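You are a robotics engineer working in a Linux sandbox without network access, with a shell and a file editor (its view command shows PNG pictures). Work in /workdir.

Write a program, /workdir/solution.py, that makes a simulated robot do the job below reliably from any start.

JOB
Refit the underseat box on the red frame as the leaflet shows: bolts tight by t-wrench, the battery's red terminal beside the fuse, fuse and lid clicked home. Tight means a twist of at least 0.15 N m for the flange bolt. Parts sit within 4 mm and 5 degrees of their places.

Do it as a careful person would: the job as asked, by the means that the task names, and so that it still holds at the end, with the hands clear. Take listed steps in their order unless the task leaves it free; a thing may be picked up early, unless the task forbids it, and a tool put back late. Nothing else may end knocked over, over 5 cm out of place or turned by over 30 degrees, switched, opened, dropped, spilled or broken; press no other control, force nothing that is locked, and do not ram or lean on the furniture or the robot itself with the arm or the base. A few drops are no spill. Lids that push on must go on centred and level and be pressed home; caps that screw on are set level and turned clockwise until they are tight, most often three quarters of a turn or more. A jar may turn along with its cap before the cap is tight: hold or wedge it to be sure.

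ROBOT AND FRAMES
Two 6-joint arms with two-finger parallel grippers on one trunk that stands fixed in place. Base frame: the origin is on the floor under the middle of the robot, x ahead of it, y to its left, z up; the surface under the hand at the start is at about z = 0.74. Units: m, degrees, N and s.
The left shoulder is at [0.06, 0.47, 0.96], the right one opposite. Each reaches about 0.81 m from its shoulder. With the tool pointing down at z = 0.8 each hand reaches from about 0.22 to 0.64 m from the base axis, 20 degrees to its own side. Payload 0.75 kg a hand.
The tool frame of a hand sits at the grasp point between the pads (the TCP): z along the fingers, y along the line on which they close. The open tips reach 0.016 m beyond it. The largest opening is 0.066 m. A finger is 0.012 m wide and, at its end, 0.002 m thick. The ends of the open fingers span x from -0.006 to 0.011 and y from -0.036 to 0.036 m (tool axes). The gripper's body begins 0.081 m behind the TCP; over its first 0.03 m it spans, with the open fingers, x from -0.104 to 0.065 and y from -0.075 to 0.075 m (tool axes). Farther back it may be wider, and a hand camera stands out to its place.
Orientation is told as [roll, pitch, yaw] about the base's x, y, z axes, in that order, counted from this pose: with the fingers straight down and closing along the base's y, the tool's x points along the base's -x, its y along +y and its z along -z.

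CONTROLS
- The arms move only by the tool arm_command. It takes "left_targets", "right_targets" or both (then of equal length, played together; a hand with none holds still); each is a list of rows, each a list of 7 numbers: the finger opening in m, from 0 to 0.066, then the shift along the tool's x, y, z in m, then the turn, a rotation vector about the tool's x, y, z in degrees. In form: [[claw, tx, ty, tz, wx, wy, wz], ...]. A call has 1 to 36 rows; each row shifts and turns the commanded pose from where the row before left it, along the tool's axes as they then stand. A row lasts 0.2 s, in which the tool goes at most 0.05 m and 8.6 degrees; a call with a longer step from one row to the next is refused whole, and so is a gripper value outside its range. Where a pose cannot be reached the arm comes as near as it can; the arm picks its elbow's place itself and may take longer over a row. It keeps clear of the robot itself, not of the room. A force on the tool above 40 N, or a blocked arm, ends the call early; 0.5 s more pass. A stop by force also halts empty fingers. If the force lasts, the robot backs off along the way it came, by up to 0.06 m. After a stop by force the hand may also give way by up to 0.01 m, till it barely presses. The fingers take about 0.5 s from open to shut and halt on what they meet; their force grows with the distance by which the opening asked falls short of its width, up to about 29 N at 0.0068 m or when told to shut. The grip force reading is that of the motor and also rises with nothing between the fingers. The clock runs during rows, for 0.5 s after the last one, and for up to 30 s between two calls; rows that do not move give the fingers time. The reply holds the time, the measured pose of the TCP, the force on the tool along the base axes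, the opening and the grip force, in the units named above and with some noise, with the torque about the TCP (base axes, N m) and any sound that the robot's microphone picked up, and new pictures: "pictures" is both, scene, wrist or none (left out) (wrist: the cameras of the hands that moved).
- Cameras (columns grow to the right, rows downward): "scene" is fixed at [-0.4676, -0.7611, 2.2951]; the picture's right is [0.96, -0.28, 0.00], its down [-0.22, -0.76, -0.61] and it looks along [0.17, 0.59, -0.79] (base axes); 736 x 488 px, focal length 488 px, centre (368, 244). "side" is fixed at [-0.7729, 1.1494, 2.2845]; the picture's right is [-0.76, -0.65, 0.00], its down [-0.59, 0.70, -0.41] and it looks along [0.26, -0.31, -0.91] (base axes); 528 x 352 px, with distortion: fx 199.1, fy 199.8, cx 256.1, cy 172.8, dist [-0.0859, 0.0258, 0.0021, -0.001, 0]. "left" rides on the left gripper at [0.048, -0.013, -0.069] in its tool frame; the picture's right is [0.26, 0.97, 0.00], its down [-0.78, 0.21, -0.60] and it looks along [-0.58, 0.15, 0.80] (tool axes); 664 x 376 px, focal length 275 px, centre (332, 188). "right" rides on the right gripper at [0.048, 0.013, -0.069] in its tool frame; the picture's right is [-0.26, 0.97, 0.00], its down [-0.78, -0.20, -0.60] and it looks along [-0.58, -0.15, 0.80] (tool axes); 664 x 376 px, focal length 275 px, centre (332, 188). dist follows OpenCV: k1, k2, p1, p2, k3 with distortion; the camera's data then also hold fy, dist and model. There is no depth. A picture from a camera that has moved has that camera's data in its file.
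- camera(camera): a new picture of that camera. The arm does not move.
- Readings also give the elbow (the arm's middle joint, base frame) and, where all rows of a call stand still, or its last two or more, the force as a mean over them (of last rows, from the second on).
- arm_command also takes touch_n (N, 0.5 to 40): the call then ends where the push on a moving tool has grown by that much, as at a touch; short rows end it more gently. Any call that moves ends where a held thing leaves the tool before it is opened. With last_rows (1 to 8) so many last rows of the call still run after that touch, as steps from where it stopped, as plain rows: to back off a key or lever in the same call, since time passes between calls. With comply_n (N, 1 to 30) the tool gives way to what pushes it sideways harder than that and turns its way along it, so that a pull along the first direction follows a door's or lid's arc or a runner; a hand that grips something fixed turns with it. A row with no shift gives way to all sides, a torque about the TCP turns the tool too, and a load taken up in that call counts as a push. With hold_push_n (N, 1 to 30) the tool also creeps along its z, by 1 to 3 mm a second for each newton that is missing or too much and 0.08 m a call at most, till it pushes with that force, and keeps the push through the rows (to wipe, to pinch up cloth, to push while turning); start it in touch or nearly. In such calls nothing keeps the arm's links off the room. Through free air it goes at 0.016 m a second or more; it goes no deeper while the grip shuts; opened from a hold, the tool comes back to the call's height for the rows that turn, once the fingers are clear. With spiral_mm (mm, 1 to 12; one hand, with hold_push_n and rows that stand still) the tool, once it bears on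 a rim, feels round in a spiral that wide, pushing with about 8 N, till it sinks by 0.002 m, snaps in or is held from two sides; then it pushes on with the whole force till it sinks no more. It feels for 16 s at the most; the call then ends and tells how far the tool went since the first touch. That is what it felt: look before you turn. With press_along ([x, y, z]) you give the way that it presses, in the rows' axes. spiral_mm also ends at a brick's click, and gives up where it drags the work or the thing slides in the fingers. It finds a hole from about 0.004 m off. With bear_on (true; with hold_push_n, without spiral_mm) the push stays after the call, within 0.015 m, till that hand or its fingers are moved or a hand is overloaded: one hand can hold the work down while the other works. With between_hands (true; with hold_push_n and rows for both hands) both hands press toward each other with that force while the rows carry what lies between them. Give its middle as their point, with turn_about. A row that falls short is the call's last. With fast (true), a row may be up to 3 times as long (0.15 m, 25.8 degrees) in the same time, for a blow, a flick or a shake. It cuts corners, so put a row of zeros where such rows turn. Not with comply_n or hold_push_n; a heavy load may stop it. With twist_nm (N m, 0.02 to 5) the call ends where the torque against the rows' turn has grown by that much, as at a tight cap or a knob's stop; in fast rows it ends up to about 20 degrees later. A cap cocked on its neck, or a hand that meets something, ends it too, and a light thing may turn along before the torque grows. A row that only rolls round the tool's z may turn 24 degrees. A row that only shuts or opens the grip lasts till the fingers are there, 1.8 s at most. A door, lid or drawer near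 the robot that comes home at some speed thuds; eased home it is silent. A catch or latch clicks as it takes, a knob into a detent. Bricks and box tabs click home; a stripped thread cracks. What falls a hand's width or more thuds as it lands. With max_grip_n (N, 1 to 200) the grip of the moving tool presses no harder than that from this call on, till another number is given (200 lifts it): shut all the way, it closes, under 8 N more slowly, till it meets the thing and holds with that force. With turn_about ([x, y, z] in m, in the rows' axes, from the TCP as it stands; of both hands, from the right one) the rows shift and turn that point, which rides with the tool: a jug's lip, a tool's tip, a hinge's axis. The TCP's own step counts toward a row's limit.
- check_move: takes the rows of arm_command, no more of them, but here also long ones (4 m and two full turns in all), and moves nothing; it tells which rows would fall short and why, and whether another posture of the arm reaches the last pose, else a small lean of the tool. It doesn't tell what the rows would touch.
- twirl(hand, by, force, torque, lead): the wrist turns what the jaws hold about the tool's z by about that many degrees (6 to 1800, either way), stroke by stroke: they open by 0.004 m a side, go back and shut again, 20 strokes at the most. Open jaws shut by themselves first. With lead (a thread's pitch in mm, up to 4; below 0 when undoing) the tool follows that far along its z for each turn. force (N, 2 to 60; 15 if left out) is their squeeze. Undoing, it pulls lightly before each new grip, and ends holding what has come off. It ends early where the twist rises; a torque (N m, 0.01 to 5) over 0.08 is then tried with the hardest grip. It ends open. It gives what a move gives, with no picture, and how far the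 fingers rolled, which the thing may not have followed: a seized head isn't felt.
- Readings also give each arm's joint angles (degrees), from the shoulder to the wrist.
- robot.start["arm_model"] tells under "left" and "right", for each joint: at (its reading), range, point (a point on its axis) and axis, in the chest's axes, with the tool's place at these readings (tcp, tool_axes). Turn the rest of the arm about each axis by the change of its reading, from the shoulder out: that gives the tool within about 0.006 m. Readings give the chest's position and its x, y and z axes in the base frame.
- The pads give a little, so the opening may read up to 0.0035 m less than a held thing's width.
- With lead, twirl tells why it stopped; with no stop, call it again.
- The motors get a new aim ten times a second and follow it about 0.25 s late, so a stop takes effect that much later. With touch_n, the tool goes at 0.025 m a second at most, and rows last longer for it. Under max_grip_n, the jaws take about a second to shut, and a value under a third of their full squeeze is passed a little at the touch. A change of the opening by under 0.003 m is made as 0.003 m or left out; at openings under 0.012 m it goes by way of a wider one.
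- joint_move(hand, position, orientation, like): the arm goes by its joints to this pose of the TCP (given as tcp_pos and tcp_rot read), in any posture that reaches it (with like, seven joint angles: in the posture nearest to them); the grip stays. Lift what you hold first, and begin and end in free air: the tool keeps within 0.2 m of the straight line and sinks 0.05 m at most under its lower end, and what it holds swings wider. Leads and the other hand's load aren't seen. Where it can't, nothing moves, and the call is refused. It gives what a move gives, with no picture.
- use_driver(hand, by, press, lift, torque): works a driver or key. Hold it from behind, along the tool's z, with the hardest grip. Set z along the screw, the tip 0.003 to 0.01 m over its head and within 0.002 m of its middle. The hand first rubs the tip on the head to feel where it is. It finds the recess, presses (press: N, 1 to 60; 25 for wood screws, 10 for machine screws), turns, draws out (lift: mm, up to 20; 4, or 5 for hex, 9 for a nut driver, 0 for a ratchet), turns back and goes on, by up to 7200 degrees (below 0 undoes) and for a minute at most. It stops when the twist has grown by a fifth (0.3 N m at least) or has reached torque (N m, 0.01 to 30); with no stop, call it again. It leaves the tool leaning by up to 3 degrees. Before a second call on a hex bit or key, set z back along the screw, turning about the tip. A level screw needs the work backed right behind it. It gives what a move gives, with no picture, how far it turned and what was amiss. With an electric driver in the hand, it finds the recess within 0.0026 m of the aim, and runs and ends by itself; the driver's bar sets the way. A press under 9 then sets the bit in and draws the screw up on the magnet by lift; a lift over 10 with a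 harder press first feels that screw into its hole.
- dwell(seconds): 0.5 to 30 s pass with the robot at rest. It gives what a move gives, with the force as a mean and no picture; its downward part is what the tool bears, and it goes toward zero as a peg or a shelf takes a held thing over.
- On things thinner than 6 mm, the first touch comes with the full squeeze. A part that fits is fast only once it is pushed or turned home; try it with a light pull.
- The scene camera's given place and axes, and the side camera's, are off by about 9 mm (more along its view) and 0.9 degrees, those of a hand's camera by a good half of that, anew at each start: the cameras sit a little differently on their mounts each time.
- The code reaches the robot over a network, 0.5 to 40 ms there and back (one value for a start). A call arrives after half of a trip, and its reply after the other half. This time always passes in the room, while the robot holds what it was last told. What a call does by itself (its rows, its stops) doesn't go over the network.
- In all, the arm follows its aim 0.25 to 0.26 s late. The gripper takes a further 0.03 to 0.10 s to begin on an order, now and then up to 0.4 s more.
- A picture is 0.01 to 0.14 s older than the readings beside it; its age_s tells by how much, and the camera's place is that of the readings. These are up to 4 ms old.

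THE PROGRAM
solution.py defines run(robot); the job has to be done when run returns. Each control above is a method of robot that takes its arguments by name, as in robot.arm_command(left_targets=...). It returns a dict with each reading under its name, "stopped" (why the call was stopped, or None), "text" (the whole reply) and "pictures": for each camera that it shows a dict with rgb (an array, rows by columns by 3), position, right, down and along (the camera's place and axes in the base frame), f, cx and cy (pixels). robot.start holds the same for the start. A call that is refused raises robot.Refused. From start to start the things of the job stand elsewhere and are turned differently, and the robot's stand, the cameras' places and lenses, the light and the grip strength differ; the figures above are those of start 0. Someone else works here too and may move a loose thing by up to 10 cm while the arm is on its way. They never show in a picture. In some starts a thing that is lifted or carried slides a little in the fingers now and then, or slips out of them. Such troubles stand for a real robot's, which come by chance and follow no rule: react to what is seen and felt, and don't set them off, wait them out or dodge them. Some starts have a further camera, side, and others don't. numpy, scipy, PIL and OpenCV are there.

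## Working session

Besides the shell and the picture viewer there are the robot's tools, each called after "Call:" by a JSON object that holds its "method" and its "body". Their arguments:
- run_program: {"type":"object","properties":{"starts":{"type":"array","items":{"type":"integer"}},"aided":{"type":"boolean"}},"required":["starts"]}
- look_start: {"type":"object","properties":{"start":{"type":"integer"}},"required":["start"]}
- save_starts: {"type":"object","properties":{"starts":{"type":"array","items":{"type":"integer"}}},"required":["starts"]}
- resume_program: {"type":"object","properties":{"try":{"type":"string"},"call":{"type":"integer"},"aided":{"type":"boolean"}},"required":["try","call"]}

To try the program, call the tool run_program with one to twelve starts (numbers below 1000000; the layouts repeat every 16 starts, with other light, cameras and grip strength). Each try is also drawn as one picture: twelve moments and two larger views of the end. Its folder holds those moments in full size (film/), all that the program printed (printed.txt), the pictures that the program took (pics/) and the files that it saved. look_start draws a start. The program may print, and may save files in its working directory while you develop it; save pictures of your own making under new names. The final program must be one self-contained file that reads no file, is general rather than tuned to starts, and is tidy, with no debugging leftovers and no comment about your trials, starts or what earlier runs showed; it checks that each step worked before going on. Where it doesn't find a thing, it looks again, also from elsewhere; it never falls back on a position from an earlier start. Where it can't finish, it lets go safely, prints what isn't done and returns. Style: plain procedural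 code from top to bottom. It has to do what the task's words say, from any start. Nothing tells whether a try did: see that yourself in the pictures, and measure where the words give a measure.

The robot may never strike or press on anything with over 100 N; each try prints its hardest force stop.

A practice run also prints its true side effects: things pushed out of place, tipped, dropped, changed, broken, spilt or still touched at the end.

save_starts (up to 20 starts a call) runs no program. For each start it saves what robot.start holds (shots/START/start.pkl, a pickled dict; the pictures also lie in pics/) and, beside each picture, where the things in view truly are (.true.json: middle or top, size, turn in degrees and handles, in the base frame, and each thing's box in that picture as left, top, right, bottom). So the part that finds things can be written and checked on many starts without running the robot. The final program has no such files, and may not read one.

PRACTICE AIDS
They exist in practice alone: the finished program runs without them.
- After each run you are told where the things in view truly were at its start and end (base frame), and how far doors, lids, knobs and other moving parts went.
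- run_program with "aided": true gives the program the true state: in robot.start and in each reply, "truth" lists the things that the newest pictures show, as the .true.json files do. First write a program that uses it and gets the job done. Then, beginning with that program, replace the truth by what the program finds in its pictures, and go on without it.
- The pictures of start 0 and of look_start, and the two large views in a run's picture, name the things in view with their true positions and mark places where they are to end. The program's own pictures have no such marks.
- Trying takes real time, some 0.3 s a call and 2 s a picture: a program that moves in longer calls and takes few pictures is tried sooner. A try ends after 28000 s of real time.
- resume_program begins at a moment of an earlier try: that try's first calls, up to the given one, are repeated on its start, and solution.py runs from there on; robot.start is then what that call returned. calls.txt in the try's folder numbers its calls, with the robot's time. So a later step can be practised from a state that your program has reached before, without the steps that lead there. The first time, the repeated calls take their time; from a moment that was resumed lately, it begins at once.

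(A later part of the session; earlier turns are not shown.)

```bash
cd /workdir; cat src/p9a.py src/p9b.py; cat dev/dbg.py
```

```text
# --------------------------------------------------------------- the wrench

SHAFT = {'left': (0.113, 0.0047), 'right': (0.083, 0.0047)}    # a grip's height up the shaft, and the shaft's tool z
BAR = 0.1595, 0.022                                            # the same for the grip along the bar
TWIST = 0.28                                                   # N m; a bolt is tight from 0.15 on
UNLADEN = 'wrench', 'load', 'other arm'                        # left out when the room round the wrench is judged


def beside(W, azimuth, height, depth):
    """The pose of a level tool that points along an azimuth and has the wrench at W between its fingers."""
    return W @ tool_on(pointing(azimuth - bearing(W[:3, 0]), 90), Z * height, np.array([PAD[0], 0, depth]))


def over(h, point, azimuth):
    """The tool's pose that holds the wrench upright on a point while it points along an azimuth."""
    T = inv(ARM[h]['inside'])
    return pose(rz(azimuth - bearing(T[:3, 2])), point) @ T


def sweep(h, point):
    """The lowest and the highest azimuth between which a hand can swing round the wrench on a point."""
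    spans = [[]]
    for azimuth in bearing(point - SHOULDER[h]) + np.arange(-87, 88, 3):
        qs = [posture(h, beside(shift(point), azimuth, *where), 4) for where in (SHAFT[h], BAR)]
        if all(q is not None and q[4] < -12 and clearance(h, q, 0.066, UNLADEN) > 0.004 for q in qs):
            spans[-1].append(azimuth)
        else:
            spans.append([])
    span = max(spans, key=len)
    if len(span) < 22:
        raise Failed('the %s hand has no room to turn the wrench' % h)
    return span[0], span[-1]


def swing(h, point, azimuth, gap=None, **options):
    """Turn the tool about the upright line through a point until it points along an azimuth."""
    T = goal(h)
    by = wrap(azimuth - bearing(T[:3, 2]))
    qs = trace(h, ARM[h]['q'], [about(point, rz(turn)) @ T for turn in np.linspace(0, by, int(abs(by) / 6) + 2)[1:]])
    if qs is None:
        raise Failed('the %s hand cannot swing the wrench' % h)
    return follow(h, qs, gap, **options)


def see_wrench(views, W, spread):
    """The wrench's pose near W; its bar may be turned any way, unless `spread` leaves no doubt of that."""
    yaws = np.arange(-90, 90, 6) if spread[5] else np.zeros(1)
    scores = [edge_scores(views, WRENCH, W @ pose(rz(yaw)), np.zeros((1, 6)), 3)[0][0] for yaw in yaws]
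    W, score = max((refine(views, WRENCH, W @ pose(rz(yaw)), spread, (3, 2, 1, 1, 0, 0))
                    for yaw in yaws[np.argsort(scores)[-3:]]), key=lambda fit: fit[1])
    print('   wrench', desc(W), round(score, 2), NOW['is']('wrench', W))  # DBG
    if score < 0.1:
        raise Failed('the wrench is not seen')
    return W


def watch(h, point, name=None):
    """Bring the other hand's camera to bear on the wrench in a hand, whose socket is near a point.
    A thing there that is known well shows by how much that camera is off."""
    NOW['watch'] = np.eye(4)
    if look(at(held(h), 0.09 * Z), 0.26, 1, (), (40, 80), OTHER[h]):
        check_wrench(h, 4)
    if name:
        views = look(point + 0.04 * Z, 0.17, 1, (), (50, 90), OTHER[h])
        P, score = refine(views, kind(name)['model'], PLACE[name], [0.8, 0.8, 0.8, 0, 0, 1], (1, 1, 0, 0, 0))
        print('   watch', ((P - PLACE[name])[:3, 3] * 1000).round(1), round(score, 2), [np.linalg.norm(v['camera'][:3, 3] - point).round(3) for v in views])  # DBG
        if score > 0.15:
            NOW['watch'] = shift((PLACE[name] - P)[:3, 3])
        check_wrench(h)


def check_wrench(h, turn=0):
    """See with both hands' cameras how the wrench sits in one of them."""
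    if not 0.004 < opening(h) < 0.012:
        raise Failed('the wrench is not in the hand')
    other = snap(OTHER[h])
    views = [snap(h), dict(other, camera=NOW['watch'] @ other['camera'])]
    carry(h, 'wrench', inv(here(h)) @ see_wrench(views, held(h), [1.5, 1.5, 2, 1.5, 1.5, turn]))


def grasp_shaft(h):
    """Shut the fingers, which are round the shaft, on the wrench."""
    if not 0.004 < grip(h, 0) < 0.012:
        raise Failed('the fingers missed the wrench')
    I = inv(here(h)) @ PLACE['wrench']
    shaft = at(I, SHAFT[h][0] * Z)
    carry(h, 'wrench', shift(-shaft[1] * Y) @ about(shaft, rz(wrap(180 - bearing(I[:3, 2])))) @ I)


def reach_wrench(h, azimuth):
    """Come to the upright wrench from the side, and take it by its shaft."""
    T = beside(PLACE['wrench'], azimuth, *SHAFT[h])
    travel(h, solve(h, T @ up(-0.06), posture(h, T), 1.5), 0.066)
    put('wrench', see_wrench([snap(h)], PLACE['wrench'], [1, 1, 0.5, 0.5, 0.5, 4]))
    T = beside(PLACE['wrench'], azimuth, *SHAFT[h])
    line(h, T, 0.026, step=0.008)
    learn(h)
    settle(h, T, tolerance=0.001, lever=0.05, tries=4)
    grasp_shaft(h)


def leave_wrench(h):
    """Open the fingers and back away from the upright wrench."""
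    put('wrench', held(h))
    hold(h)
    follow(h, [joints(h)], 0.026)
    line(h, goal(h) @ up(-0.06), step=0.01)


def best_azimuth(h, point):
    """The azimuth from which a hand best comes to the wrench on a point and lifts it, in sight of the other."""
    def cost(azimuth):
        T = beside(shift(point), azimuth, *SHAFT[h])
        q = posture(h, T, 6)
        way = None if q is None else trace(h, q, [T @ up(-0.03), T @ up(-0.06), T @ up(-0.03), up(0.03) @ T, up(0.07) @ T])
        room = least_room(h, way, 0.066, UNLADEN)
        turned = abs(azimuth - radial) + 0.3 * SIDE[h] * azimuth
        return turned - 5000 * min(room, 0.02) + 3 * max(0, 30 - abs(0 if q is None else q[4]))

    radial = bearing(point - SHOULDER[h])
    return min(radial + np.arange(-100, 101, 10), key=cost)


def get_wrench(h):
    """Have the wrench in a hand: from where it stands, and by way of the other hand if that is nearer to it."""
    if all(ARM[g]['thing'] != 'wrench' for g in HANDS):
        views = look(middle('wrench'), 0.22, 3, ('wrench',), (20, 70))
        put('wrench', see_wrench(views, PLACE['wrench'], [1.5, 1.5, 1, 1, 1, 4]))
        point = PLACE['wrench'][:3, 3]
        if apart(PLACE['stand'], PLACE['wrench']) < 0.02:
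            put('stand', refine(views, STAND, PLACE['stand'], [1.5, 1.5, 0.5, 0, 0, 1], solids=WORLD['wrench'])[0])
            print('   stand', desc(PLACE['stand']))  # DBG
        g = 'left' if point[1] > 0 else 'right'
        reach_wrench(g, best_azimuth(g, point))
        line(g, up(0.07) @ goal(g), step=0.008)
    g = OTHER[h]
    if ARM[g]['thing'] == 'wrench':
        point = np.array([0.36, 0, PLACE['box'][2, 3] + 0.15])
        travel(g, posture(g, over(g, point, -65 * SIDE[g])))
        watch(g, point)
        put('wrench', held(g))
        reach_wrench(h, -65 * SIDE[h])
        leave_wrench(g)
        del WORLD['wrench']
        park(g)


def engage(h, name, azimuth):
    """Set the socket on the head of a bolt, flats to flats, with the hand within 30 degrees of an azimuth."""
    point = at(PLACE[name], 0.0015 * Z)
    W = over(h, point, azimuth) @ ARM[h]['inside']
    go_above(h, W @ inv(ARM[h]['inside']), 0.03)
    watch(h, point, name)
    W = over(h, point, azimuth) @ ARM[h]['inside']
    W = W @ pose(rz(wrap(bearing(PLACE[name][:3, 0]) - bearing(W[:3, 0]), 60)))
    line(h, up(0.025) @ W @ inv(ARM[h]['inside']))
    enter(h, W, 0.0075, 0.008, 0.0013, 0.03, check_wrench)
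    put('wrench', W)
    hold(h)
    follow(h, [joints(h)], 0.026)
    park(OTHER[h])
    see_bar(h)


def see_bar(h):
    """Open the hand wide and see how far the wrench on the bolt has been turned clockwise (0 to 180 degrees)."""
    grip(h, 0.066)
    before = PLACE['wrench']
    yaw = bearing(see_wrench([snap(h)], before, [1, 1, 1, 1, 1, 3])[:3, 0])
    put('wrench', pose(rz(yaw), before[:3, 3]))
    return (bearing(before[:3, 0]) - yaw + 25) % 180 - 25


def run_down(h, low, high):
    """Spin the wrench by its shaft, stroke by stroke, until it slips in the fingers."""
    point = PLACE['wrench'][:3, 3]
    for stroke in range(int(3000 / (high - low))):
        line(h, beside(PLACE['wrench'], bearing(goal(h)[:3, 2]), *SHAFT[h]))
        swing(h, point, high, 0.026)
        learn(h)
        grip(h, 0)
        swing(h, point, low)
        gap = opening(h)  # DBG
        turned = see_bar(h)
        print('   stroke', stroke, round(turned), round(high - low), gap)  # DBG
        if turned < 0.75 * (high - low):
            return
    raise Failed('the bolt does not seat')


def pull_bar(h, azimuth, low):
    """Take the wrench along its bar and turn it toward `low`. Tells if the twist came to be enough, and how
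    far the wrench has turned."""
    point = PLACE['wrench'][:3, 3]
    T = beside(PLACE['wrench'], azimuth, *BAR)
    swing(h, point, azimuth, 0.066)
    line(h, up(SHAFT[h][0] - BAR[0]) @ T)
    line(h, T, step=0.01)
    learn(h)
    settle(h, T, tolerance=0.001, lever=0.05, tries=3)
    if not 0.006 < grip(h, 0) < 0.012:
        raise Failed('the fingers missed the bar')
    ran = swing(h, point, low, twist_nm=TWIST)
    print('   pulled', ran, round(azimuth - bearing(here(h)[:3, 2])), round(azimuth - low), opening(h), NOW['read'][h + '_ft_torque'])  # DBG
    follow(h, [joints(h)], 0.066)
    line(h, beside(PLACE['wrench'], bearing(goal(h)[:3, 2]), SHAFT[h][0], BAR[1]), step=0.01)
    line(h, beside(PLACE['wrench'], bearing(goal(h)[:3, 2]), *SHAFT[h]))
    return not ran, see_bar(h)


def lift_wrench(h, azimuth):
    """Take the wrench by its shaft and lift it off the bolt."""
    swing(h, PLACE['wrench'][:3, 3], azimuth, 0.026)
    learn(h)
    settle(h, beside(PLACE['wrench'], azimuth, *SHAFT[h]), tolerance=0.001, lever=0.05, tries=3)
    grasp_shaft(h)
    line(h, up(0.035) @ goal(h), step=0.005)


def tighten(n):
    """Run the n-th bolt down with the wrench, and tighten it by the bar."""
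    name = BOLTS[n]
    h = 'left' if PLACE[name][1, 3] > PLACE['box'][1, 3] else 'right'
    get_wrench(h)
    place = PLACE[name][:2, 3]
    seated = np.r_[place, hole('box', n, COLLAR_TOP)[2]]
    low, high = sweep(h, seated)
    centre = (low + high) / 2
    print('   sweep', low, high)  # DBG
    engage(h, name, centre)
    stops, turned = 0, 0
    for attempt in range(10):
        if not attempt or turned > 70:
            run_down(h, max(low, centre - 57), min(high, centre + 57))
            turned = 0
        put('wrench', pose(PLACE['wrench'][:3, :3], seated + 0.0015 * Z))
        put(name, pose(PLACE['wrench'][:3, :3] @ rz(5), seated))
        azimuth = low + (bearing(PLACE['wrench'][:3, 0]) - low) % 180
        if not low + 40 < azimuth < high:
            turn = -60 if azimuth - 60 > low + 40 and azimuth - 60 < high else 60
            lift_wrench(h, centre - turn / 2)
            engage(h, name, centre + turn / 2)
            continue
        stopped, more = pull_bar(h, azimuth, max(low, azimuth - 55))
        stops, turned = stops + stopped, turned + more
        print('   tight?', stops, round(turned))  # DBG
        if stopped and (turned > 20 or stops > 1):
            return lift_wrench(h, centre)
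    raise Failed('the %s does not get tight' % name)


def return_wrench():
    h = 'left' if PLACE['stand'][1, 3] > 0 else 'right'
    get_wrench(h)
    point = at(PLACE['stand'], STAND_FLOOR * MM * Z)
    azimuth = best_azimuth(h, point)
    go_above(h, over(h, point, azimuth), 0.07)
    watch(h, point + 0.05 * Z, 'stand')
    W = over(h, point, azimuth) @ ARM[h]['inside']
    T = enter(h, W, (STAND_TOP - STAND_FLOOR) * MM, 0.008, 0.0016, 0.1, check_wrench)
    line(h, up(0.001) @ T, step=0.006)
    print('   in stand', desc(inv(W) @ held(h)), NOW['spy'](h))  # DBG
    leave_wrench(h)
    if see_wrench([snap(h)], W, [1, 1, 2, 1.5, 1.5, 3])[2, 3] > point[2] + 0.01:
        raise Failed('the wrench does not stand in its stand')


# ------------------------------------------------------------------ the job

def recover():
    """After a mishap: put down what is held, or note where it was lost, and get the hands clear."""
    for name in ('unseen', 'astray'):
        WORLD.pop(name, None)
    for h in HANDS:
        name = ARM[h]['thing']
        if name and opening(h) < 0.0015:
            PLACE[name] = up(NOW['table'] - held(h)[2, 3]) @ held(h)
            hold(h)
        elif name and name != 'wrench':
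            places = rest_places(name, held(h)[:3, 3])
            put_down(h, (places + [where_taken(h)])[ways_on(h, [], places, 0).argmin()])
        if not ARM[h]['thing']:
            grip(h, min(opening(h) + 0.012, 0.066))
            park(h)


STEPS = [('finding the things', explore, ()), ('the box on the frame', fit_box, ()),
         ('lining up the box', line_up_box, ()),
         *[('starting %s' % name, start_bolt, (n,)) for n, name in enumerate(BOLTS)],
         *[('tightening %s' % name, tighten, (n,)) for n, name in enumerate(BOLTS)],
         ('the wrench back in its stand', return_wrench, ()),
         ('the battery', fit_battery, ()), ('the fuse', fit_fuse, ()), ('the lid', fit_lid, ())]


def do(step, arguments):
    """Do a step, trying again after a mishap; tells if it got done."""
    for attempt in range(5):
        NOW['chance'] = attempt
        try:
            if attempt:
                recover()
            step(*arguments)
            return True
        except (Failed, NOW['robot'].Refused) as trouble:
            print('Trouble:', trouble)
    return False


def run(robot):
    begin(robot)
    left = list(STEPS)
    while left and do(*left[0][1:]):
        left.pop(0)
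    do(recover, ())
    print('Not done: ' + ', '.join(what for what, _, _ in left) if left else 'Done.')
import pickle,time,traceback
np.set_printoptions(suppress=True,linewidth=200,precision=3)
import builtins
_DBG=open('debug.txt','w',buffering=1)
def print(*a,**k):
    builtins.print(*a,file=_DBG)
    if a and str(a[0]).startswith(('Not done','Done','RESULT')): builtins.print(*[str(x)[:600] for x in a])
    if a and a[0]=='Trouble:': TROUBLES.append(str(a[1])[:70])
TROUBLES=[];LOG=[];EXTRA=[];PICS=[];SEEN=set()
_call,_snap=call,snap
def call(control,**kw):
    r=_call(control,**kw)
    if 'truth' in r: NOW['truth']=r['truth']
    for l in r['text'].split('\n'):
        k=l.split(':')[0]
        if not any(s in k for s in('_tcp','_force','_torque','_gap','_joint','_elbow','chest','allow a turn','mean force','age_s','camera','picture','taken','stops so far')) and k!='t' and l.strip(): print('   [%d %s] %s'%(BASE[0]+len(LOG)+1,control,l[:300]))
    LOG.append((control,kw,{k:v for k,v in r.items() if k not in('pictures',)}))
    return r
def snap(h):
    v=_snap(h);v['call']=len(LOG);v['truth']=NOW.get('truth');v['t']=NOW['read']['t'];v['other']=joints(OTHER[h]);PICS.append({k:x for k,x in v.items() if k not in('rgb','free')});return v
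def dump():
    pickle.dump(dict(log=LOG,pics=PICS,arm=ARM,world=WORLD,place=PLACE,extra=EXTRA,now={k:v for k,v in NOW.items() if k not in('robot','is','spy')}),open('log.pkl','wb'))
def desc(T): return '%s tilt %.1f az %.1f yaw %.1f'%((T[:3,3]*1000).round(1),slant(T[:3,2]),bearing(T[:3,2]),bearing(T[:3,0]))
def show(tag,h):
    r=NOW['read'];print('[%d]'%len(LOG),tag,'t',r['t'],'pad',(at(here(h),PAD)*1000).round(1),'miss',((at(here(h),PAD)-at(goal(h),PAD))*1000).round(1),'dq',(joints(h)-ARM[h]['q']).round(1),'F',r[h+'_wrist_force'],'M',r[h+'_ft_torque'],'gap',r[h+'_finger_gap'],r[h+'_finger_force'])
def tell(*names):
    for t in NOW.get('truth') or []:
        if any(n in t['name'] for n in names): print('   truth',t['name'],t['centre'],t['yaw'],t['tilt'],{k:v for k,v in t.items() if k not in('name','centre','yaw','tilt','size','box','foot_top_z')})
_settle=settle
def settle(h,T,point=PAD,*a,**k):
    n=len(LOG);r=_settle(h,T,point,*a,**k)
    print('   settle',r,len(LOG)-n,((at(here(h),point)-at(T,point))*1000).round(1),rvec((here(h)@inv(T))[:3,:3]).round(1));return r
NAMES={'box':'underseat box','battery':'slim battery','lid':'battery lid','fuse':'fuse block','bolt':'flange bolt','wrench':'short t-wrench'}
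def truly(name,P):
    "nearest true thing of that kind in the recent pictures"
    n=name.split()[0];m=KIND[n]['model']['points'];c=at(P,(m.min(0)+m.max(0))/2)
    for v in PICS[::-1][:12]:
        L=[(np.linalg.norm(c-t['centre']),i,t) for i,t in enumerate(v['truth'] or []) if t['name']==NAMES[n]]
        if L and min(L)[0]<0.03:
            t=min(L)[2];return '| TRUE off %s yaw %.0f tilt %.0f'%(((c-t['centre'])*1000).round(1),t['yaw'],t['tilt'])
    return '| none'
def spy(h):
    if 'truth' not in NOW: return ''
    snap(h);return truly(ARM[h]['thing'],held(h))
NOW['is']=truly;NOW['spy']=spy
import glob,os
BASE=[0];STOP=[99];TRIES=[9]
_do=do
def state(): return dict(arm=ARM,world=WORLD,place=PLACE,fitted=FITTED,threads={n:(p,[{k:v[k] for k in('hand','q')} for v in V]) for n,(p,V) in THREADS.items()},now={k:v for k,v in NOW.items() if k not in('robot','is','spy')},random=RANDOM.bit_generator.state)
def do(step,arguments):
    k=next((i for i,s in enumerate(STEPS) if s[1:]==(step,arguments)),-1)
    if k>=0:
        call('dwell',seconds=0.5)
        pickle.dump(dict(state(),k=k,calls=BASE[0]+len(LOG)),open('ck_%02d.pkl'%k,'wb'))
    print('== step',k,STEPS[k][0] if k>=0 else 'end','call',BASE[0]+len(LOG),'t',NOW['read']['t'],'cpu %.0f'%time.process_time(),'pics',len(PICS),time.strftime('%H:%M:%S'))
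    if k>=STOP[0]: return False
    def traced(*a):
        try: step(*a)
        except Failed: print(''.join(traceback.format_exc().splitlines(True)[3::2][:0]),[f.name for f in traceback.extract_tb(sys.exc_info()[2])]);raise
    n=[0]
    def limited(*a):
        n[0]+=1
        if n[0]>TRIES[0] and k>=0: raise KeyboardInterrupt
        traced(*a)
    try: return _do(limited,arguments)
    except KeyboardInterrupt: return False
import sys
_run,_begin=run,begin
def resume(robot):
    for f in sorted(glob.glob('/workdir/runs/*/ck_*.pkl'),key=os.path.getmtime)[::-1]:
        D=pickle.load(open(f,'rb'));r=D['now']['read']
        if abs(r['t']-robot.start['t'])<0.35 and np.abs(np.subtract(r['left_tcp_pos'],robot.start['left_tcp_pos'])).max()<0.002:
            ARM.update(D['arm']);WORLD.update(D['world']);PLACE.update(D['place']);FITTED.update(D['fitted']);THREADS.update(D.get('threads',{}));NOW.update(D['now']);RANDOM.bit_generator.state=D['random']
            NOW.update(robot=robot,read=robot.start);cv2.setNumThreads(1);BASE[0]=D['calls'];print('resumed',f);return D['k']
    raise RuntimeError('no checkpoint at %s'%robot.start['t'])
def run(robot):
    try:
        if robot.start['t']==0: return _run(robot)
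        left=STEPS[resume(robot):]
        while left and do(*left[0][1:]): left.pop(0)
        do(recover,())
        print('Not done: '+left[0][0] if left else 'Done.')
    except BaseException: print(traceback.format_exc());raise
    finally:
        print('RESULT t',NOW['read']['t'],'cpu %.0f'%time.process_time(),'calls',len(LOG),'pics',len(PICS),'troubles',TROUBLES);dump()
```

```bash
cd /workdir; cat src/p4.py src/p7.py src/p7a.py
```

```text
# ------------------------------------------------------------------ seeing

FOCAL, WIDTH, HEIGHT = 275.4, 664, 376
LENS = np.array([[FOCAL, 0, 331.5], [0, FOCAL, 187.5], [0, 0, 1]])
TENSORS = {}    # the edge images that were last used


def project(camera, points):
    p = (np.asarray(points) - camera[:3, 3]) @ camera[:3, :3] @ LENS.T
    return p[..., :2] / np.maximum(p[..., 2:], 0.005)


def rays(camera, pixels):
    return unit(np.c_[pixels, np.ones(len(pixels))] @ np.linalg.inv(LENS).T @ camera[:3, :3].T)


def on_plane(camera, pixels, z):
    d = rays(camera, pixels)
    return camera[:3, 3] + d * ((z - camera[2, 3]) / np.minimum(d[:, 2:], -0.05))


def finger_parts(gap):
    """The fingers as four convex clouds of points."""
    return [(finger_outline(depths) + Y * gap / 2) * [1, side, 1]
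            for side, depths in product((1, -1), ([0, 16, 46], [46, 56, 66, 75]))]


def free_pixels(h, gap):
    """The part of a hand's picture that its own fingers leave free."""
    mask = np.ones((HEIGHT, WIDTH), np.uint8)
    for part in finger_parts(gap):
        grown = (part[:, None] + lattice(*[(-1.5, 1.5)] * 3)).reshape(-1, 3)
        pixels = np.clip(project(ARM[h]['mount'], grown), -3000, 3000).astype(np.int32)
        cv2.fillConvexPoly(mask, cv2.convexHull(pixels), 0)
    mask[:3] = mask[-3:] = mask[:, :3] = mask[:, -3:] = 0
    return mask


def place_view(view):
    h = view['hand']
    view['tool'] = tool_at(h, view['q'])
    view['camera'] = view['tool'] @ ARM[h]['mount']
    view['free'] = free_pixels(h, view['gap'])
    return view


def snap(h):
    picture = call('camera', camera=h)['pictures'][h]
    NOW['pictures'] += 1
    return place_view(dict(number=NOW['pictures'], hand=h, rgb=picture['rgb'], q=joints(h), gap=opening(h)))


def hidden(eye, points, solids):
    """Which points lie behind one of these convex solids."""
    result = np.zeros(len(points), bool)
    way = unit(eye - points)
    far = np.linalg.norm(eye - points, axis=1)
    for faces in solids:
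        rate = way @ faces[:, :3].T
        depth = faces[:, 3] - 0.15 * MM - points @ faces[:, :3].T
        t = depth / np.where(np.abs(rate) < 1e-9, 1e-9, rate)
        enter = np.where(rate < 0, t, 0).max(1)
        leave = np.minimum(np.where(rate >= 0, t, 9).min(1), far)
        result |= np.maximum(enter, 0) < leave
    return result


def look_pose(h, target, distance, tilt, azimuth, spin=0, row=130):
    """The tool's pose that shows a target between the open fingers, the camera leaning by `tilt`."""
    mount = ARM[h]['mount']
    sight = rays(mount, [[332 + 8 * SIDE[h], row]])[0]
    R = pointing(azimuth, tilt, spin) @ rot(unit(np.cross(sight, Z)), slant(sight))
    return pose(R, target - R @ (mount[:3, 3] + sight * distance))


def look(target, distance, count=1, skip=(), tilts=(0, 45), h=None):
    """Pictures of a place from different sides, taken by the nearer hand unless one is named."""
    if h is None:
        h = 'left' if target[1] > 0 else 'right'
        park(OTHER[h])
    solids = [b for name, blocks in WORLD.items() if name not in skip for b in blocks]
    solids.append(block(goal(OTHER[h]), (-104, 70), (-80, 80), (-300, -55)))
    options = []
    for n, (far, *how) in enumerate(RANDOM.uniform((0, tilts[0], -180, -180), (1, tilts[1], 180, 180), (3000, 4))):
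        if n > 600 and len(options) > 30:
            break
        T = look_pose(h, target, distance + (0.2 * far ** 3 if n < 1200 else 0.4 * far), *how)
        q = solve(h, T, parked(h), 8)
        if q is not None and abs(q[3]) < 110 and abs(q[5]) < 140:
            options.append((q, at(T, ARM[h]['mount'][:3, 3]) - target))
    views = []

    def cost(option):
        q, eye = option
        alike = sum(max(0, 0.55 - np.linalg.norm(unit(eye) - unit(v['camera'][:3, 3] - target))) for v in views)
        return np.linalg.norm(eye) / distance + 4 * alike + 0.001 * np.abs(q - ARM[h]['q']).sum() + 0.003 * slant(eye)

    while len(views) < count and options:
        options.sort(key=cost)
        while options:
            q, eye = options.pop(0)
            if clearance(h, q, 0.066) > 0.015 and not hidden(target + eye, target[None], solids)[0]:
                way = route(h, q, 0.066)
                if way is not None and follow(h, way, 0.066):
                    learn(h)
                    views.append(snap(h))
                    break
    return views


def look_again(view):
    travel(view['hand'], view['q'], 0.066)
    return snap(view['hand'])


def showing(views, point, within=0.6):
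    """The views that show a point from no farther than `within`, the nearest first."""
    def distance(view):
        u, v = project(view['camera'], point)
        inside = 25 < u < WIDTH - 25 and 20 < v < HEIGHT - 20 and view['free'][int(v), int(u)]
        return np.linalg.norm(view['camera'][:3, 3] - point) if inside else np.inf
    return [view for view in sorted(views, key=distance) if distance(view) < within]


# Things are known by their edges. A shape is made of prisms and of flat markings, all in mm.

def ring(radius, corners=20, x=0, y=0):
    a = np.arange(corners) * 2 * np.pi / corners
    return np.c_[x + radius * np.cos(a), y + radius * np.sin(a)]


def rectangle(xs, ys):
    return np.array([(xs[0], ys[0]), (xs[1], ys[0]), (xs[1], ys[1]), (xs[0], ys[1])], float)


def prism(outline, z0, z1, smooth=False):
    """The edges and faces of an upright prism whose outline runs anticlockwise."""
    a = np.c_[outline, np.zeros(len(outline))]
    b = np.roll(a, -1, 0)
    normals = unit(np.cross(b - a, Z))
    edges = []
    for i, n in enumerate(normals):
        edges += [(a[i] + Z * z1, b[i] + Z * z1, n, Z, True), (a[i] + Z * z0, b[i] + Z * z0, n, -Z, True),
                  (a[i] + Z * z0, a[i] + Z * z1, n, normals[i - 1], not smooth)]
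    faces = np.r_[np.c_[normals, np.sum(normals * a, 1) * MM], [[0, 0, 1, z1 * MM], [0, 0, -1, -z0 * MM]]]
    return edges, [faces]


def rod(a, b, radius):
    """A round bar from a to b."""
    way = np.subtract(b, a)
    R = rz(bearing(way)) @ ry(slant(way))
    edges, (faces,) = prism(ring(radius, 24), 0, np.linalg.norm(way), True)
    normals = faces[:, :3] @ R.T
    return ([(R @ p + a, R @ q + a, R @ n1, R @ n2, crease) for p, q, n1, n2, crease in edges],
            [np.c_[normals, faces[:, 3] + normals @ a * MM]])


def marking(outline, z, closed=True):
    a = np.c_[outline, np.full(len(outline), z)]
    return [(p, q, Z, Z, True) for p, q in zip(a, np.roll(a, -1, 0) if closed else a[1:])], []


def shape(spacing, *parts):
    """Sample the edges of some parts about every `spacing` mm."""
    rows = []
    for a, b, n1, n2, crease in (edge for edges, _ in parts for edge in edges):
        length = np.linalg.norm(b - a)
        n = max(1, round(length / spacing))
        rows += [((a + (b - a) * (i + 0.5) / n) * MM, unit(b - a), n1, n2, crease, length / n) for i in range(n)]
    names = 'points', 'along', 'face1', 'face2', 'crease', 'length'
    return dict(zip(names, map(np.array, zip(*rows))), solids=[s for _, solids in parts for s in solids])


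def log_image(view):
    return cv2.GaussianBlur(np.log(view['rgb'].astype(np.float32) + 25), (0, 0), 0.6)


def products(image):
    """The products of an image's slopes along its columns and rows, as a mean over the colours."""
    gx, gy = (cv2.Scharr(image, -1, *order, scale=1 / 32) for order in ((1, 0), (0, 1)))
    return [cv2.transform(p, np.full((1, 3), 1 / 3)) for p in (gx * gx, gx * gy, gy * gy)]


def gradients(view, blur):
    """The structure tensor of a picture, spread over `blur` pixels."""
    key = view['number'], blur
    if key in TENSORS:
        J = TENSORS.pop(key)
    elif blur:
        J = gradients(view, 0)
        J = cv2.GaussianBlur(J * (0.05 / (np.sqrt(J[..., :1] + J[..., 2:]) + 0.02)) ** 1.5, (0, 0), blur)
    else:
        J = np.dstack(products(log_image(view)))
    TENSORS[key] = J
    if len(TENSORS) > 20:
        del TENSORS[next(iter(TENSORS))]
    return J


def seen_edges(view, model, T, solids=()):
    """The edge samples that a view shows of a shape at T: points, normals in the picture, weights."""
    camera = view['camera']
    eye = at(inv(T), camera[:3, 3])
    front1, front2 = (np.sum((eye - model['points']) * model[f], 1) > 0 for f in ('face1', 'face2'))
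    k = np.flatnonzero(np.where(model['crease'], front1 | front2, front1 ^ front2))
    k = k[~hidden(eye, model['points'][k], model['solids'])]
    points = at(T, model['points'][k])
    pixels = project(camera, points)
    along = project(camera, points + model['along'][k] @ T[:3, :3].T * 0.1 * MM) - pixels + 1e-9
    u, v = np.clip(pixels, 0, [WIDTH - 1, HEIGHT - 1]).astype(int).T
    shown = (view['free'][v, u] > 0) & ~hidden(camera[:3, 3], points, solids)
    weight = model['length'][k] * np.minimum(np.linalg.norm(along, axis=1) * 10, 2.5)
    return points[shown], unit(along[shown] @ [[0, 1], [-1, 0]]), weight[shown]


def edge_scores(views, model, T, changes, blur=0, solids=(), pivot=None):
    """How well the pictures' edges bear out a shape at T after each of some changes (mm, degrees)."""
    pivot = T[:3, 3] if pivot is None else pivot
    turns = Rotation.from_rotvec(np.radians(changes[:, 3:])).as_matrix()
    total, weights = np.zeros(len(changes)), 1e-9
    for view in views:
        points, n, weight = seen_edges(view, model, T, solids)
        if len(points):
            moved = (points - pivot) @ turns.transpose(0, 2, 1) + pivot + changes[:, None, :3] * MM
            pixels = project(view['camera'], moved).astype(np.float32)
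            J = cv2.remap(gradients(view, blur), pixels, None, cv2.INTER_LINEAR)
            across = J[..., 0] * n[:, 0] ** 2 + 2 * J[..., 1] * n[:, 0] * n[:, 1] + J[..., 2] * n[:, 1] ** 2
            a, b = (np.sqrt(np.maximum(x, 0)) for x in (across, J[..., 0] + J[..., 2] - across))
            total += (a / (a + 0.05) - b / (b + 0.05)) @ weight
            weights += weight.sum()
    return total / weights, weights


def refine(views, model, T, spread, blurs=(2, 2, 1, 1, 0, 0, 0, 0), solids=(), pull=0.002, pivot=None):
    """The pose near T that fits the pictures best, and its score; `spread` is its doubt (mm, degrees)."""
    spread = np.array(spread, float)
    root, moved = np.diag(spread), np.zeros(6)
    for blur in blurs:
        changes = RANDOM.normal(0, 1, (300, 6)) @ root
        changes[0] = 0
        scores = edge_scores(views, model, T, changes, blur, solids, pivot)[0]
        scores -= pull * np.sum(((moved + changes) / np.maximum(spread, 1e-9)) ** 2, 1)
        best = changes[np.argsort(-scores)[:20]]
        step = best[:10].mean(0)
        moved += step
        T = shift(step[:3] * MM) @ about(T[:3, 3] if pivot is None else pivot, rot(step[3:], 1)) @ T
        root = np.linalg.qr(np.r_[(best - step) / np.sqrt(14), 0.3 * root], mode='r')
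    return T, edge_scores(views, model, T, np.zeros((1, 6)), 0, solids)[0][0]


# ------------------------------------------------- survey and calibration

def survey():
    for h in HANDS[::-1]:
        park(h)
    WORLD['unseen'] = UNSEEN
    views = survey_half('left') + survey_half('right')
    del WORLD['unseen']
    return views


def survey_half(h):
    """Pictures of one half of the bench from high up, in postures that differ as much as they can."""
    chosen = [ARM[h]['q']]
    for y, x in product((0.55, 0.4, 0.25, 0.1, -0.05), (0.28, 0.4, 0.52, 0.64)):
        tries = (solve(h, look_pose(h, np.array([x, y * SIDE[h], NOW['table']]), *how), parked(h), 10)
                 for how in RANDOM.uniform((0.26, 0, -180, -180), (0.5, 42, 180, 180), (400, 4)))
        options = [q for q in tries if q is not None and -80 < q[0] * SIDE[h] < 25 and abs(q[3]) < 110
                   and abs(q[5]) < 130 and 0.02 < clearance(h, q, 0.066) < 0.07]
        options.sort(key=lambda q: np.linalg.norm((q - chosen) * [1, 2, 1.5, 1, 1, 0.5], axis=1).min())
        chosen += options[-1:]
    views, left = [], chosen[1:]
    while left:
        travel(h, left.pop(np.argmin(np.abs(left - ARM[h]['q']).max(1))), 0.066)
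        views.append(snap(h))
    park(h)
    return views


def plan_view(view, image, corner, size, z, pixel):
    """An image of a view as seen from above on the level z: rows run along x, columns along y.
    Gives it, the part of it that the view covers, and the map from it to the picture."""
    camera = view['camera']
    to_picture = LENS @ camera[:3, :3].T @ np.c_[Y * pixel, X * pixel, np.r_[corner, z] - camera[:3, 3]]
    flat, free = (cv2.warpPerspective(layer, to_picture, size[::-1], flags=cv2.INTER_LINEAR | cv2.WARP_INVERSE_MAP)
                  for layer in (image, view['free']))
    rows, columns = np.ogrid[:size[0], :size[1]]
    depth = to_picture[2, 0] * columns + to_picture[2, 1] * rows + to_picture[2, 2]
    return flat, (free > 0) & (depth > 0.02) & (depth < 0.65), to_picture


def features(view):
    """Marks that can be recognised from another side: their rays in the camera's frame, and their looks."""
    corner = on_plane(view['camera'], [[332, 130]], NOW['table'])[0, :2] - 0.4
    grey = cv2.cvtColor(view['rgb'], cv2.COLOR_RGB2GRAY)
    flat, covered, to_picture = plan_view(view, grey, corner, (800, 800), NOW['table'], MM)
    sift = cv2.SIFT_create(2500, contrastThreshold=0.008, edgeThreshold=8, enable_precise_upscale=True)
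    found = sift.detect(cv2.GaussianBlur(flat, (0, 0), 0.6), cv2.erode(np.uint8(covered), np.ones((11, 11))))
    keys = [cv2.KeyPoint(*place, size, 0, 0, octave) for place, size, octave
            in sorted({(k.pt, k.size, k.octave) for k in found}) if 2 < size < 18]
    if len(keys) < 2:
        return np.zeros((0, 3)), np.zeros((0, 128), np.float32)
    keys, looks = sift.compute(flat, keys)
    sights = unit(np.array([(*k.pt, 1) for k in keys]) @ (np.linalg.inv(LENS) @ to_picture).T)
    return sights, np.sqrt(looks / (looks.sum(1, keepdims=True) + 1e-9))


def matches(views):
    """The marks that two views share: for each, the two views' numbers and the two rays."""
    marks = [features(view) for view in views]
    ground = []
    for view, (sights, _) in zip(views, marks):
        d = sights @ view['camera'][:3, :3].T
        ground.append(view['camera'][:3, 3] + d * (NOW['table'] + 0.02 - view['camera'][2, 3]) / d[:, 2:])
    rows = []
    for i, j in combinations(range(len(views)), 2):
        if min(len(ground[i]), len(ground[j])) > 10 and apart(views[i]['camera'], views[j]['camera']) > 0.03:
            alike = marks[i][1] @ marks[j][1].T
            a = np.flatnonzero(alike.max(1) > 0.9)
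            alike = alike[a] * (cdist(ground[i][a], ground[j]) < 0.12)
            b, first = alike.argmax(1), alike.max(1)
            mutual = first >= alike.max(0, initial=0)[b]
            alike[np.arange(len(a)), b] = 0
            good = mutual & (first > 0.9) & (1 - first < 0.55 * (1 - alike.max(1)))
            if good.sum() > 7:
                rows += [(i, j, marks[i][0][k], marks[j][0][n], good.sum()) for k, n in zip(a[good], b[good])]
    return [np.array(column) for column in zip(*rows)]


def meetings(cameras, i, j, sights_i, sights_j):
    """Where the two rays of each match meet, by how many pixels they miss, and the pixels per m of height."""
    a, b = (np.einsum('nij,nj->ni', cameras[k, :3, :3], s) for k, s in ((i, sights_i), (j, sights_j)))
    base, normal = cameras[j, :3, 3] - cameras[i, :3, 3], np.cross(a, b)
    square = np.sum(normal ** 2, 1) + 1e-6
    far_a, far_b = (np.sum(np.cross(base, d) * normal, 1) / square for d in (b, a))
    points = cameras[i, :3, 3] + (a * far_a[:, None] + base + b * far_b[:, None]) / 2
    spread = np.hypot(*(np.linalg.norm(np.cross(base, d), axis=1) for d in (a, b)))
    return points, FOCAL * np.sum(base * normal, 1) / spread, FOCAL * np.sqrt(square) / 0.5


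def calibrate(views):
    """Find how each arm leans, how far its joints are off and how its camera sits, so that all views agree
    with each other and with a level bench. Gives the marks' places."""
    i, j, sights_i, sights_j, shared = matches(views)
    doubt = np.tile([1.5, 1.5, 1, 0.3, 0.3, 0.02] + [1, 1, 1, 2.5, 2.5, 2] + [4, 4, 9, 0.3, 0.3, 0.3], 2)

    def observe(x):
        for h, part in zip(HANDS, x.reshape(2, 3, 6)):
            base = about(SHOULDER[h], rot(part[0, 3:], 1))
            bias = (fk(h, AHEAD) - base @ fk(h, AHEAD + part[1]))[:3, 3] + part[0, :3] * MM
            ARM[h].update(base=base, bias=bias, offsets=part[1], mount=MOUNT[h] @ twist(part[2]))
        cameras = np.array([tool_at(v['hand'], v['q']) @ ARM[v['hand']]['mount'] for v in views])
        points, misses, sharpness = meetings(cameras, i, j, sights_i, sights_j)
        return np.r_[misses, (points[:, 2] - NOW['table']) * sharpness], points

    x = np.zeros(36)
    for scale in (40, 25, 15, 10, 6, 4, 3, 2, 1.5, 1, 0.9, 0.8, 0.8, 0.8):
        slopes = np.transpose([observe(x + step)[0] for step in np.diag(doubt) * 0.01])
        errors, points = observe(x)
        slopes = (slopes - errors[:, None]) / 0.01
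        on_bench = (np.abs(points[:, 2] - NOW['table']) < 0.004) * (scale < 1) * 0.5
        weights = np.r_[np.ones(len(i)), on_bench] / np.tile(1 + shared / 20, 2) / (1 + (errors / scale) ** 2) ** 2
        x -= doubt * np.linalg.solve((slopes.T * weights) @ slopes + np.eye(36), (slopes.T * weights) @ errors + x / doubt)
    errors, points = observe(x)
    for view in views:
        place_view(view)
    good = np.abs(errors[:len(i)]) < 1
    return points[good]
```

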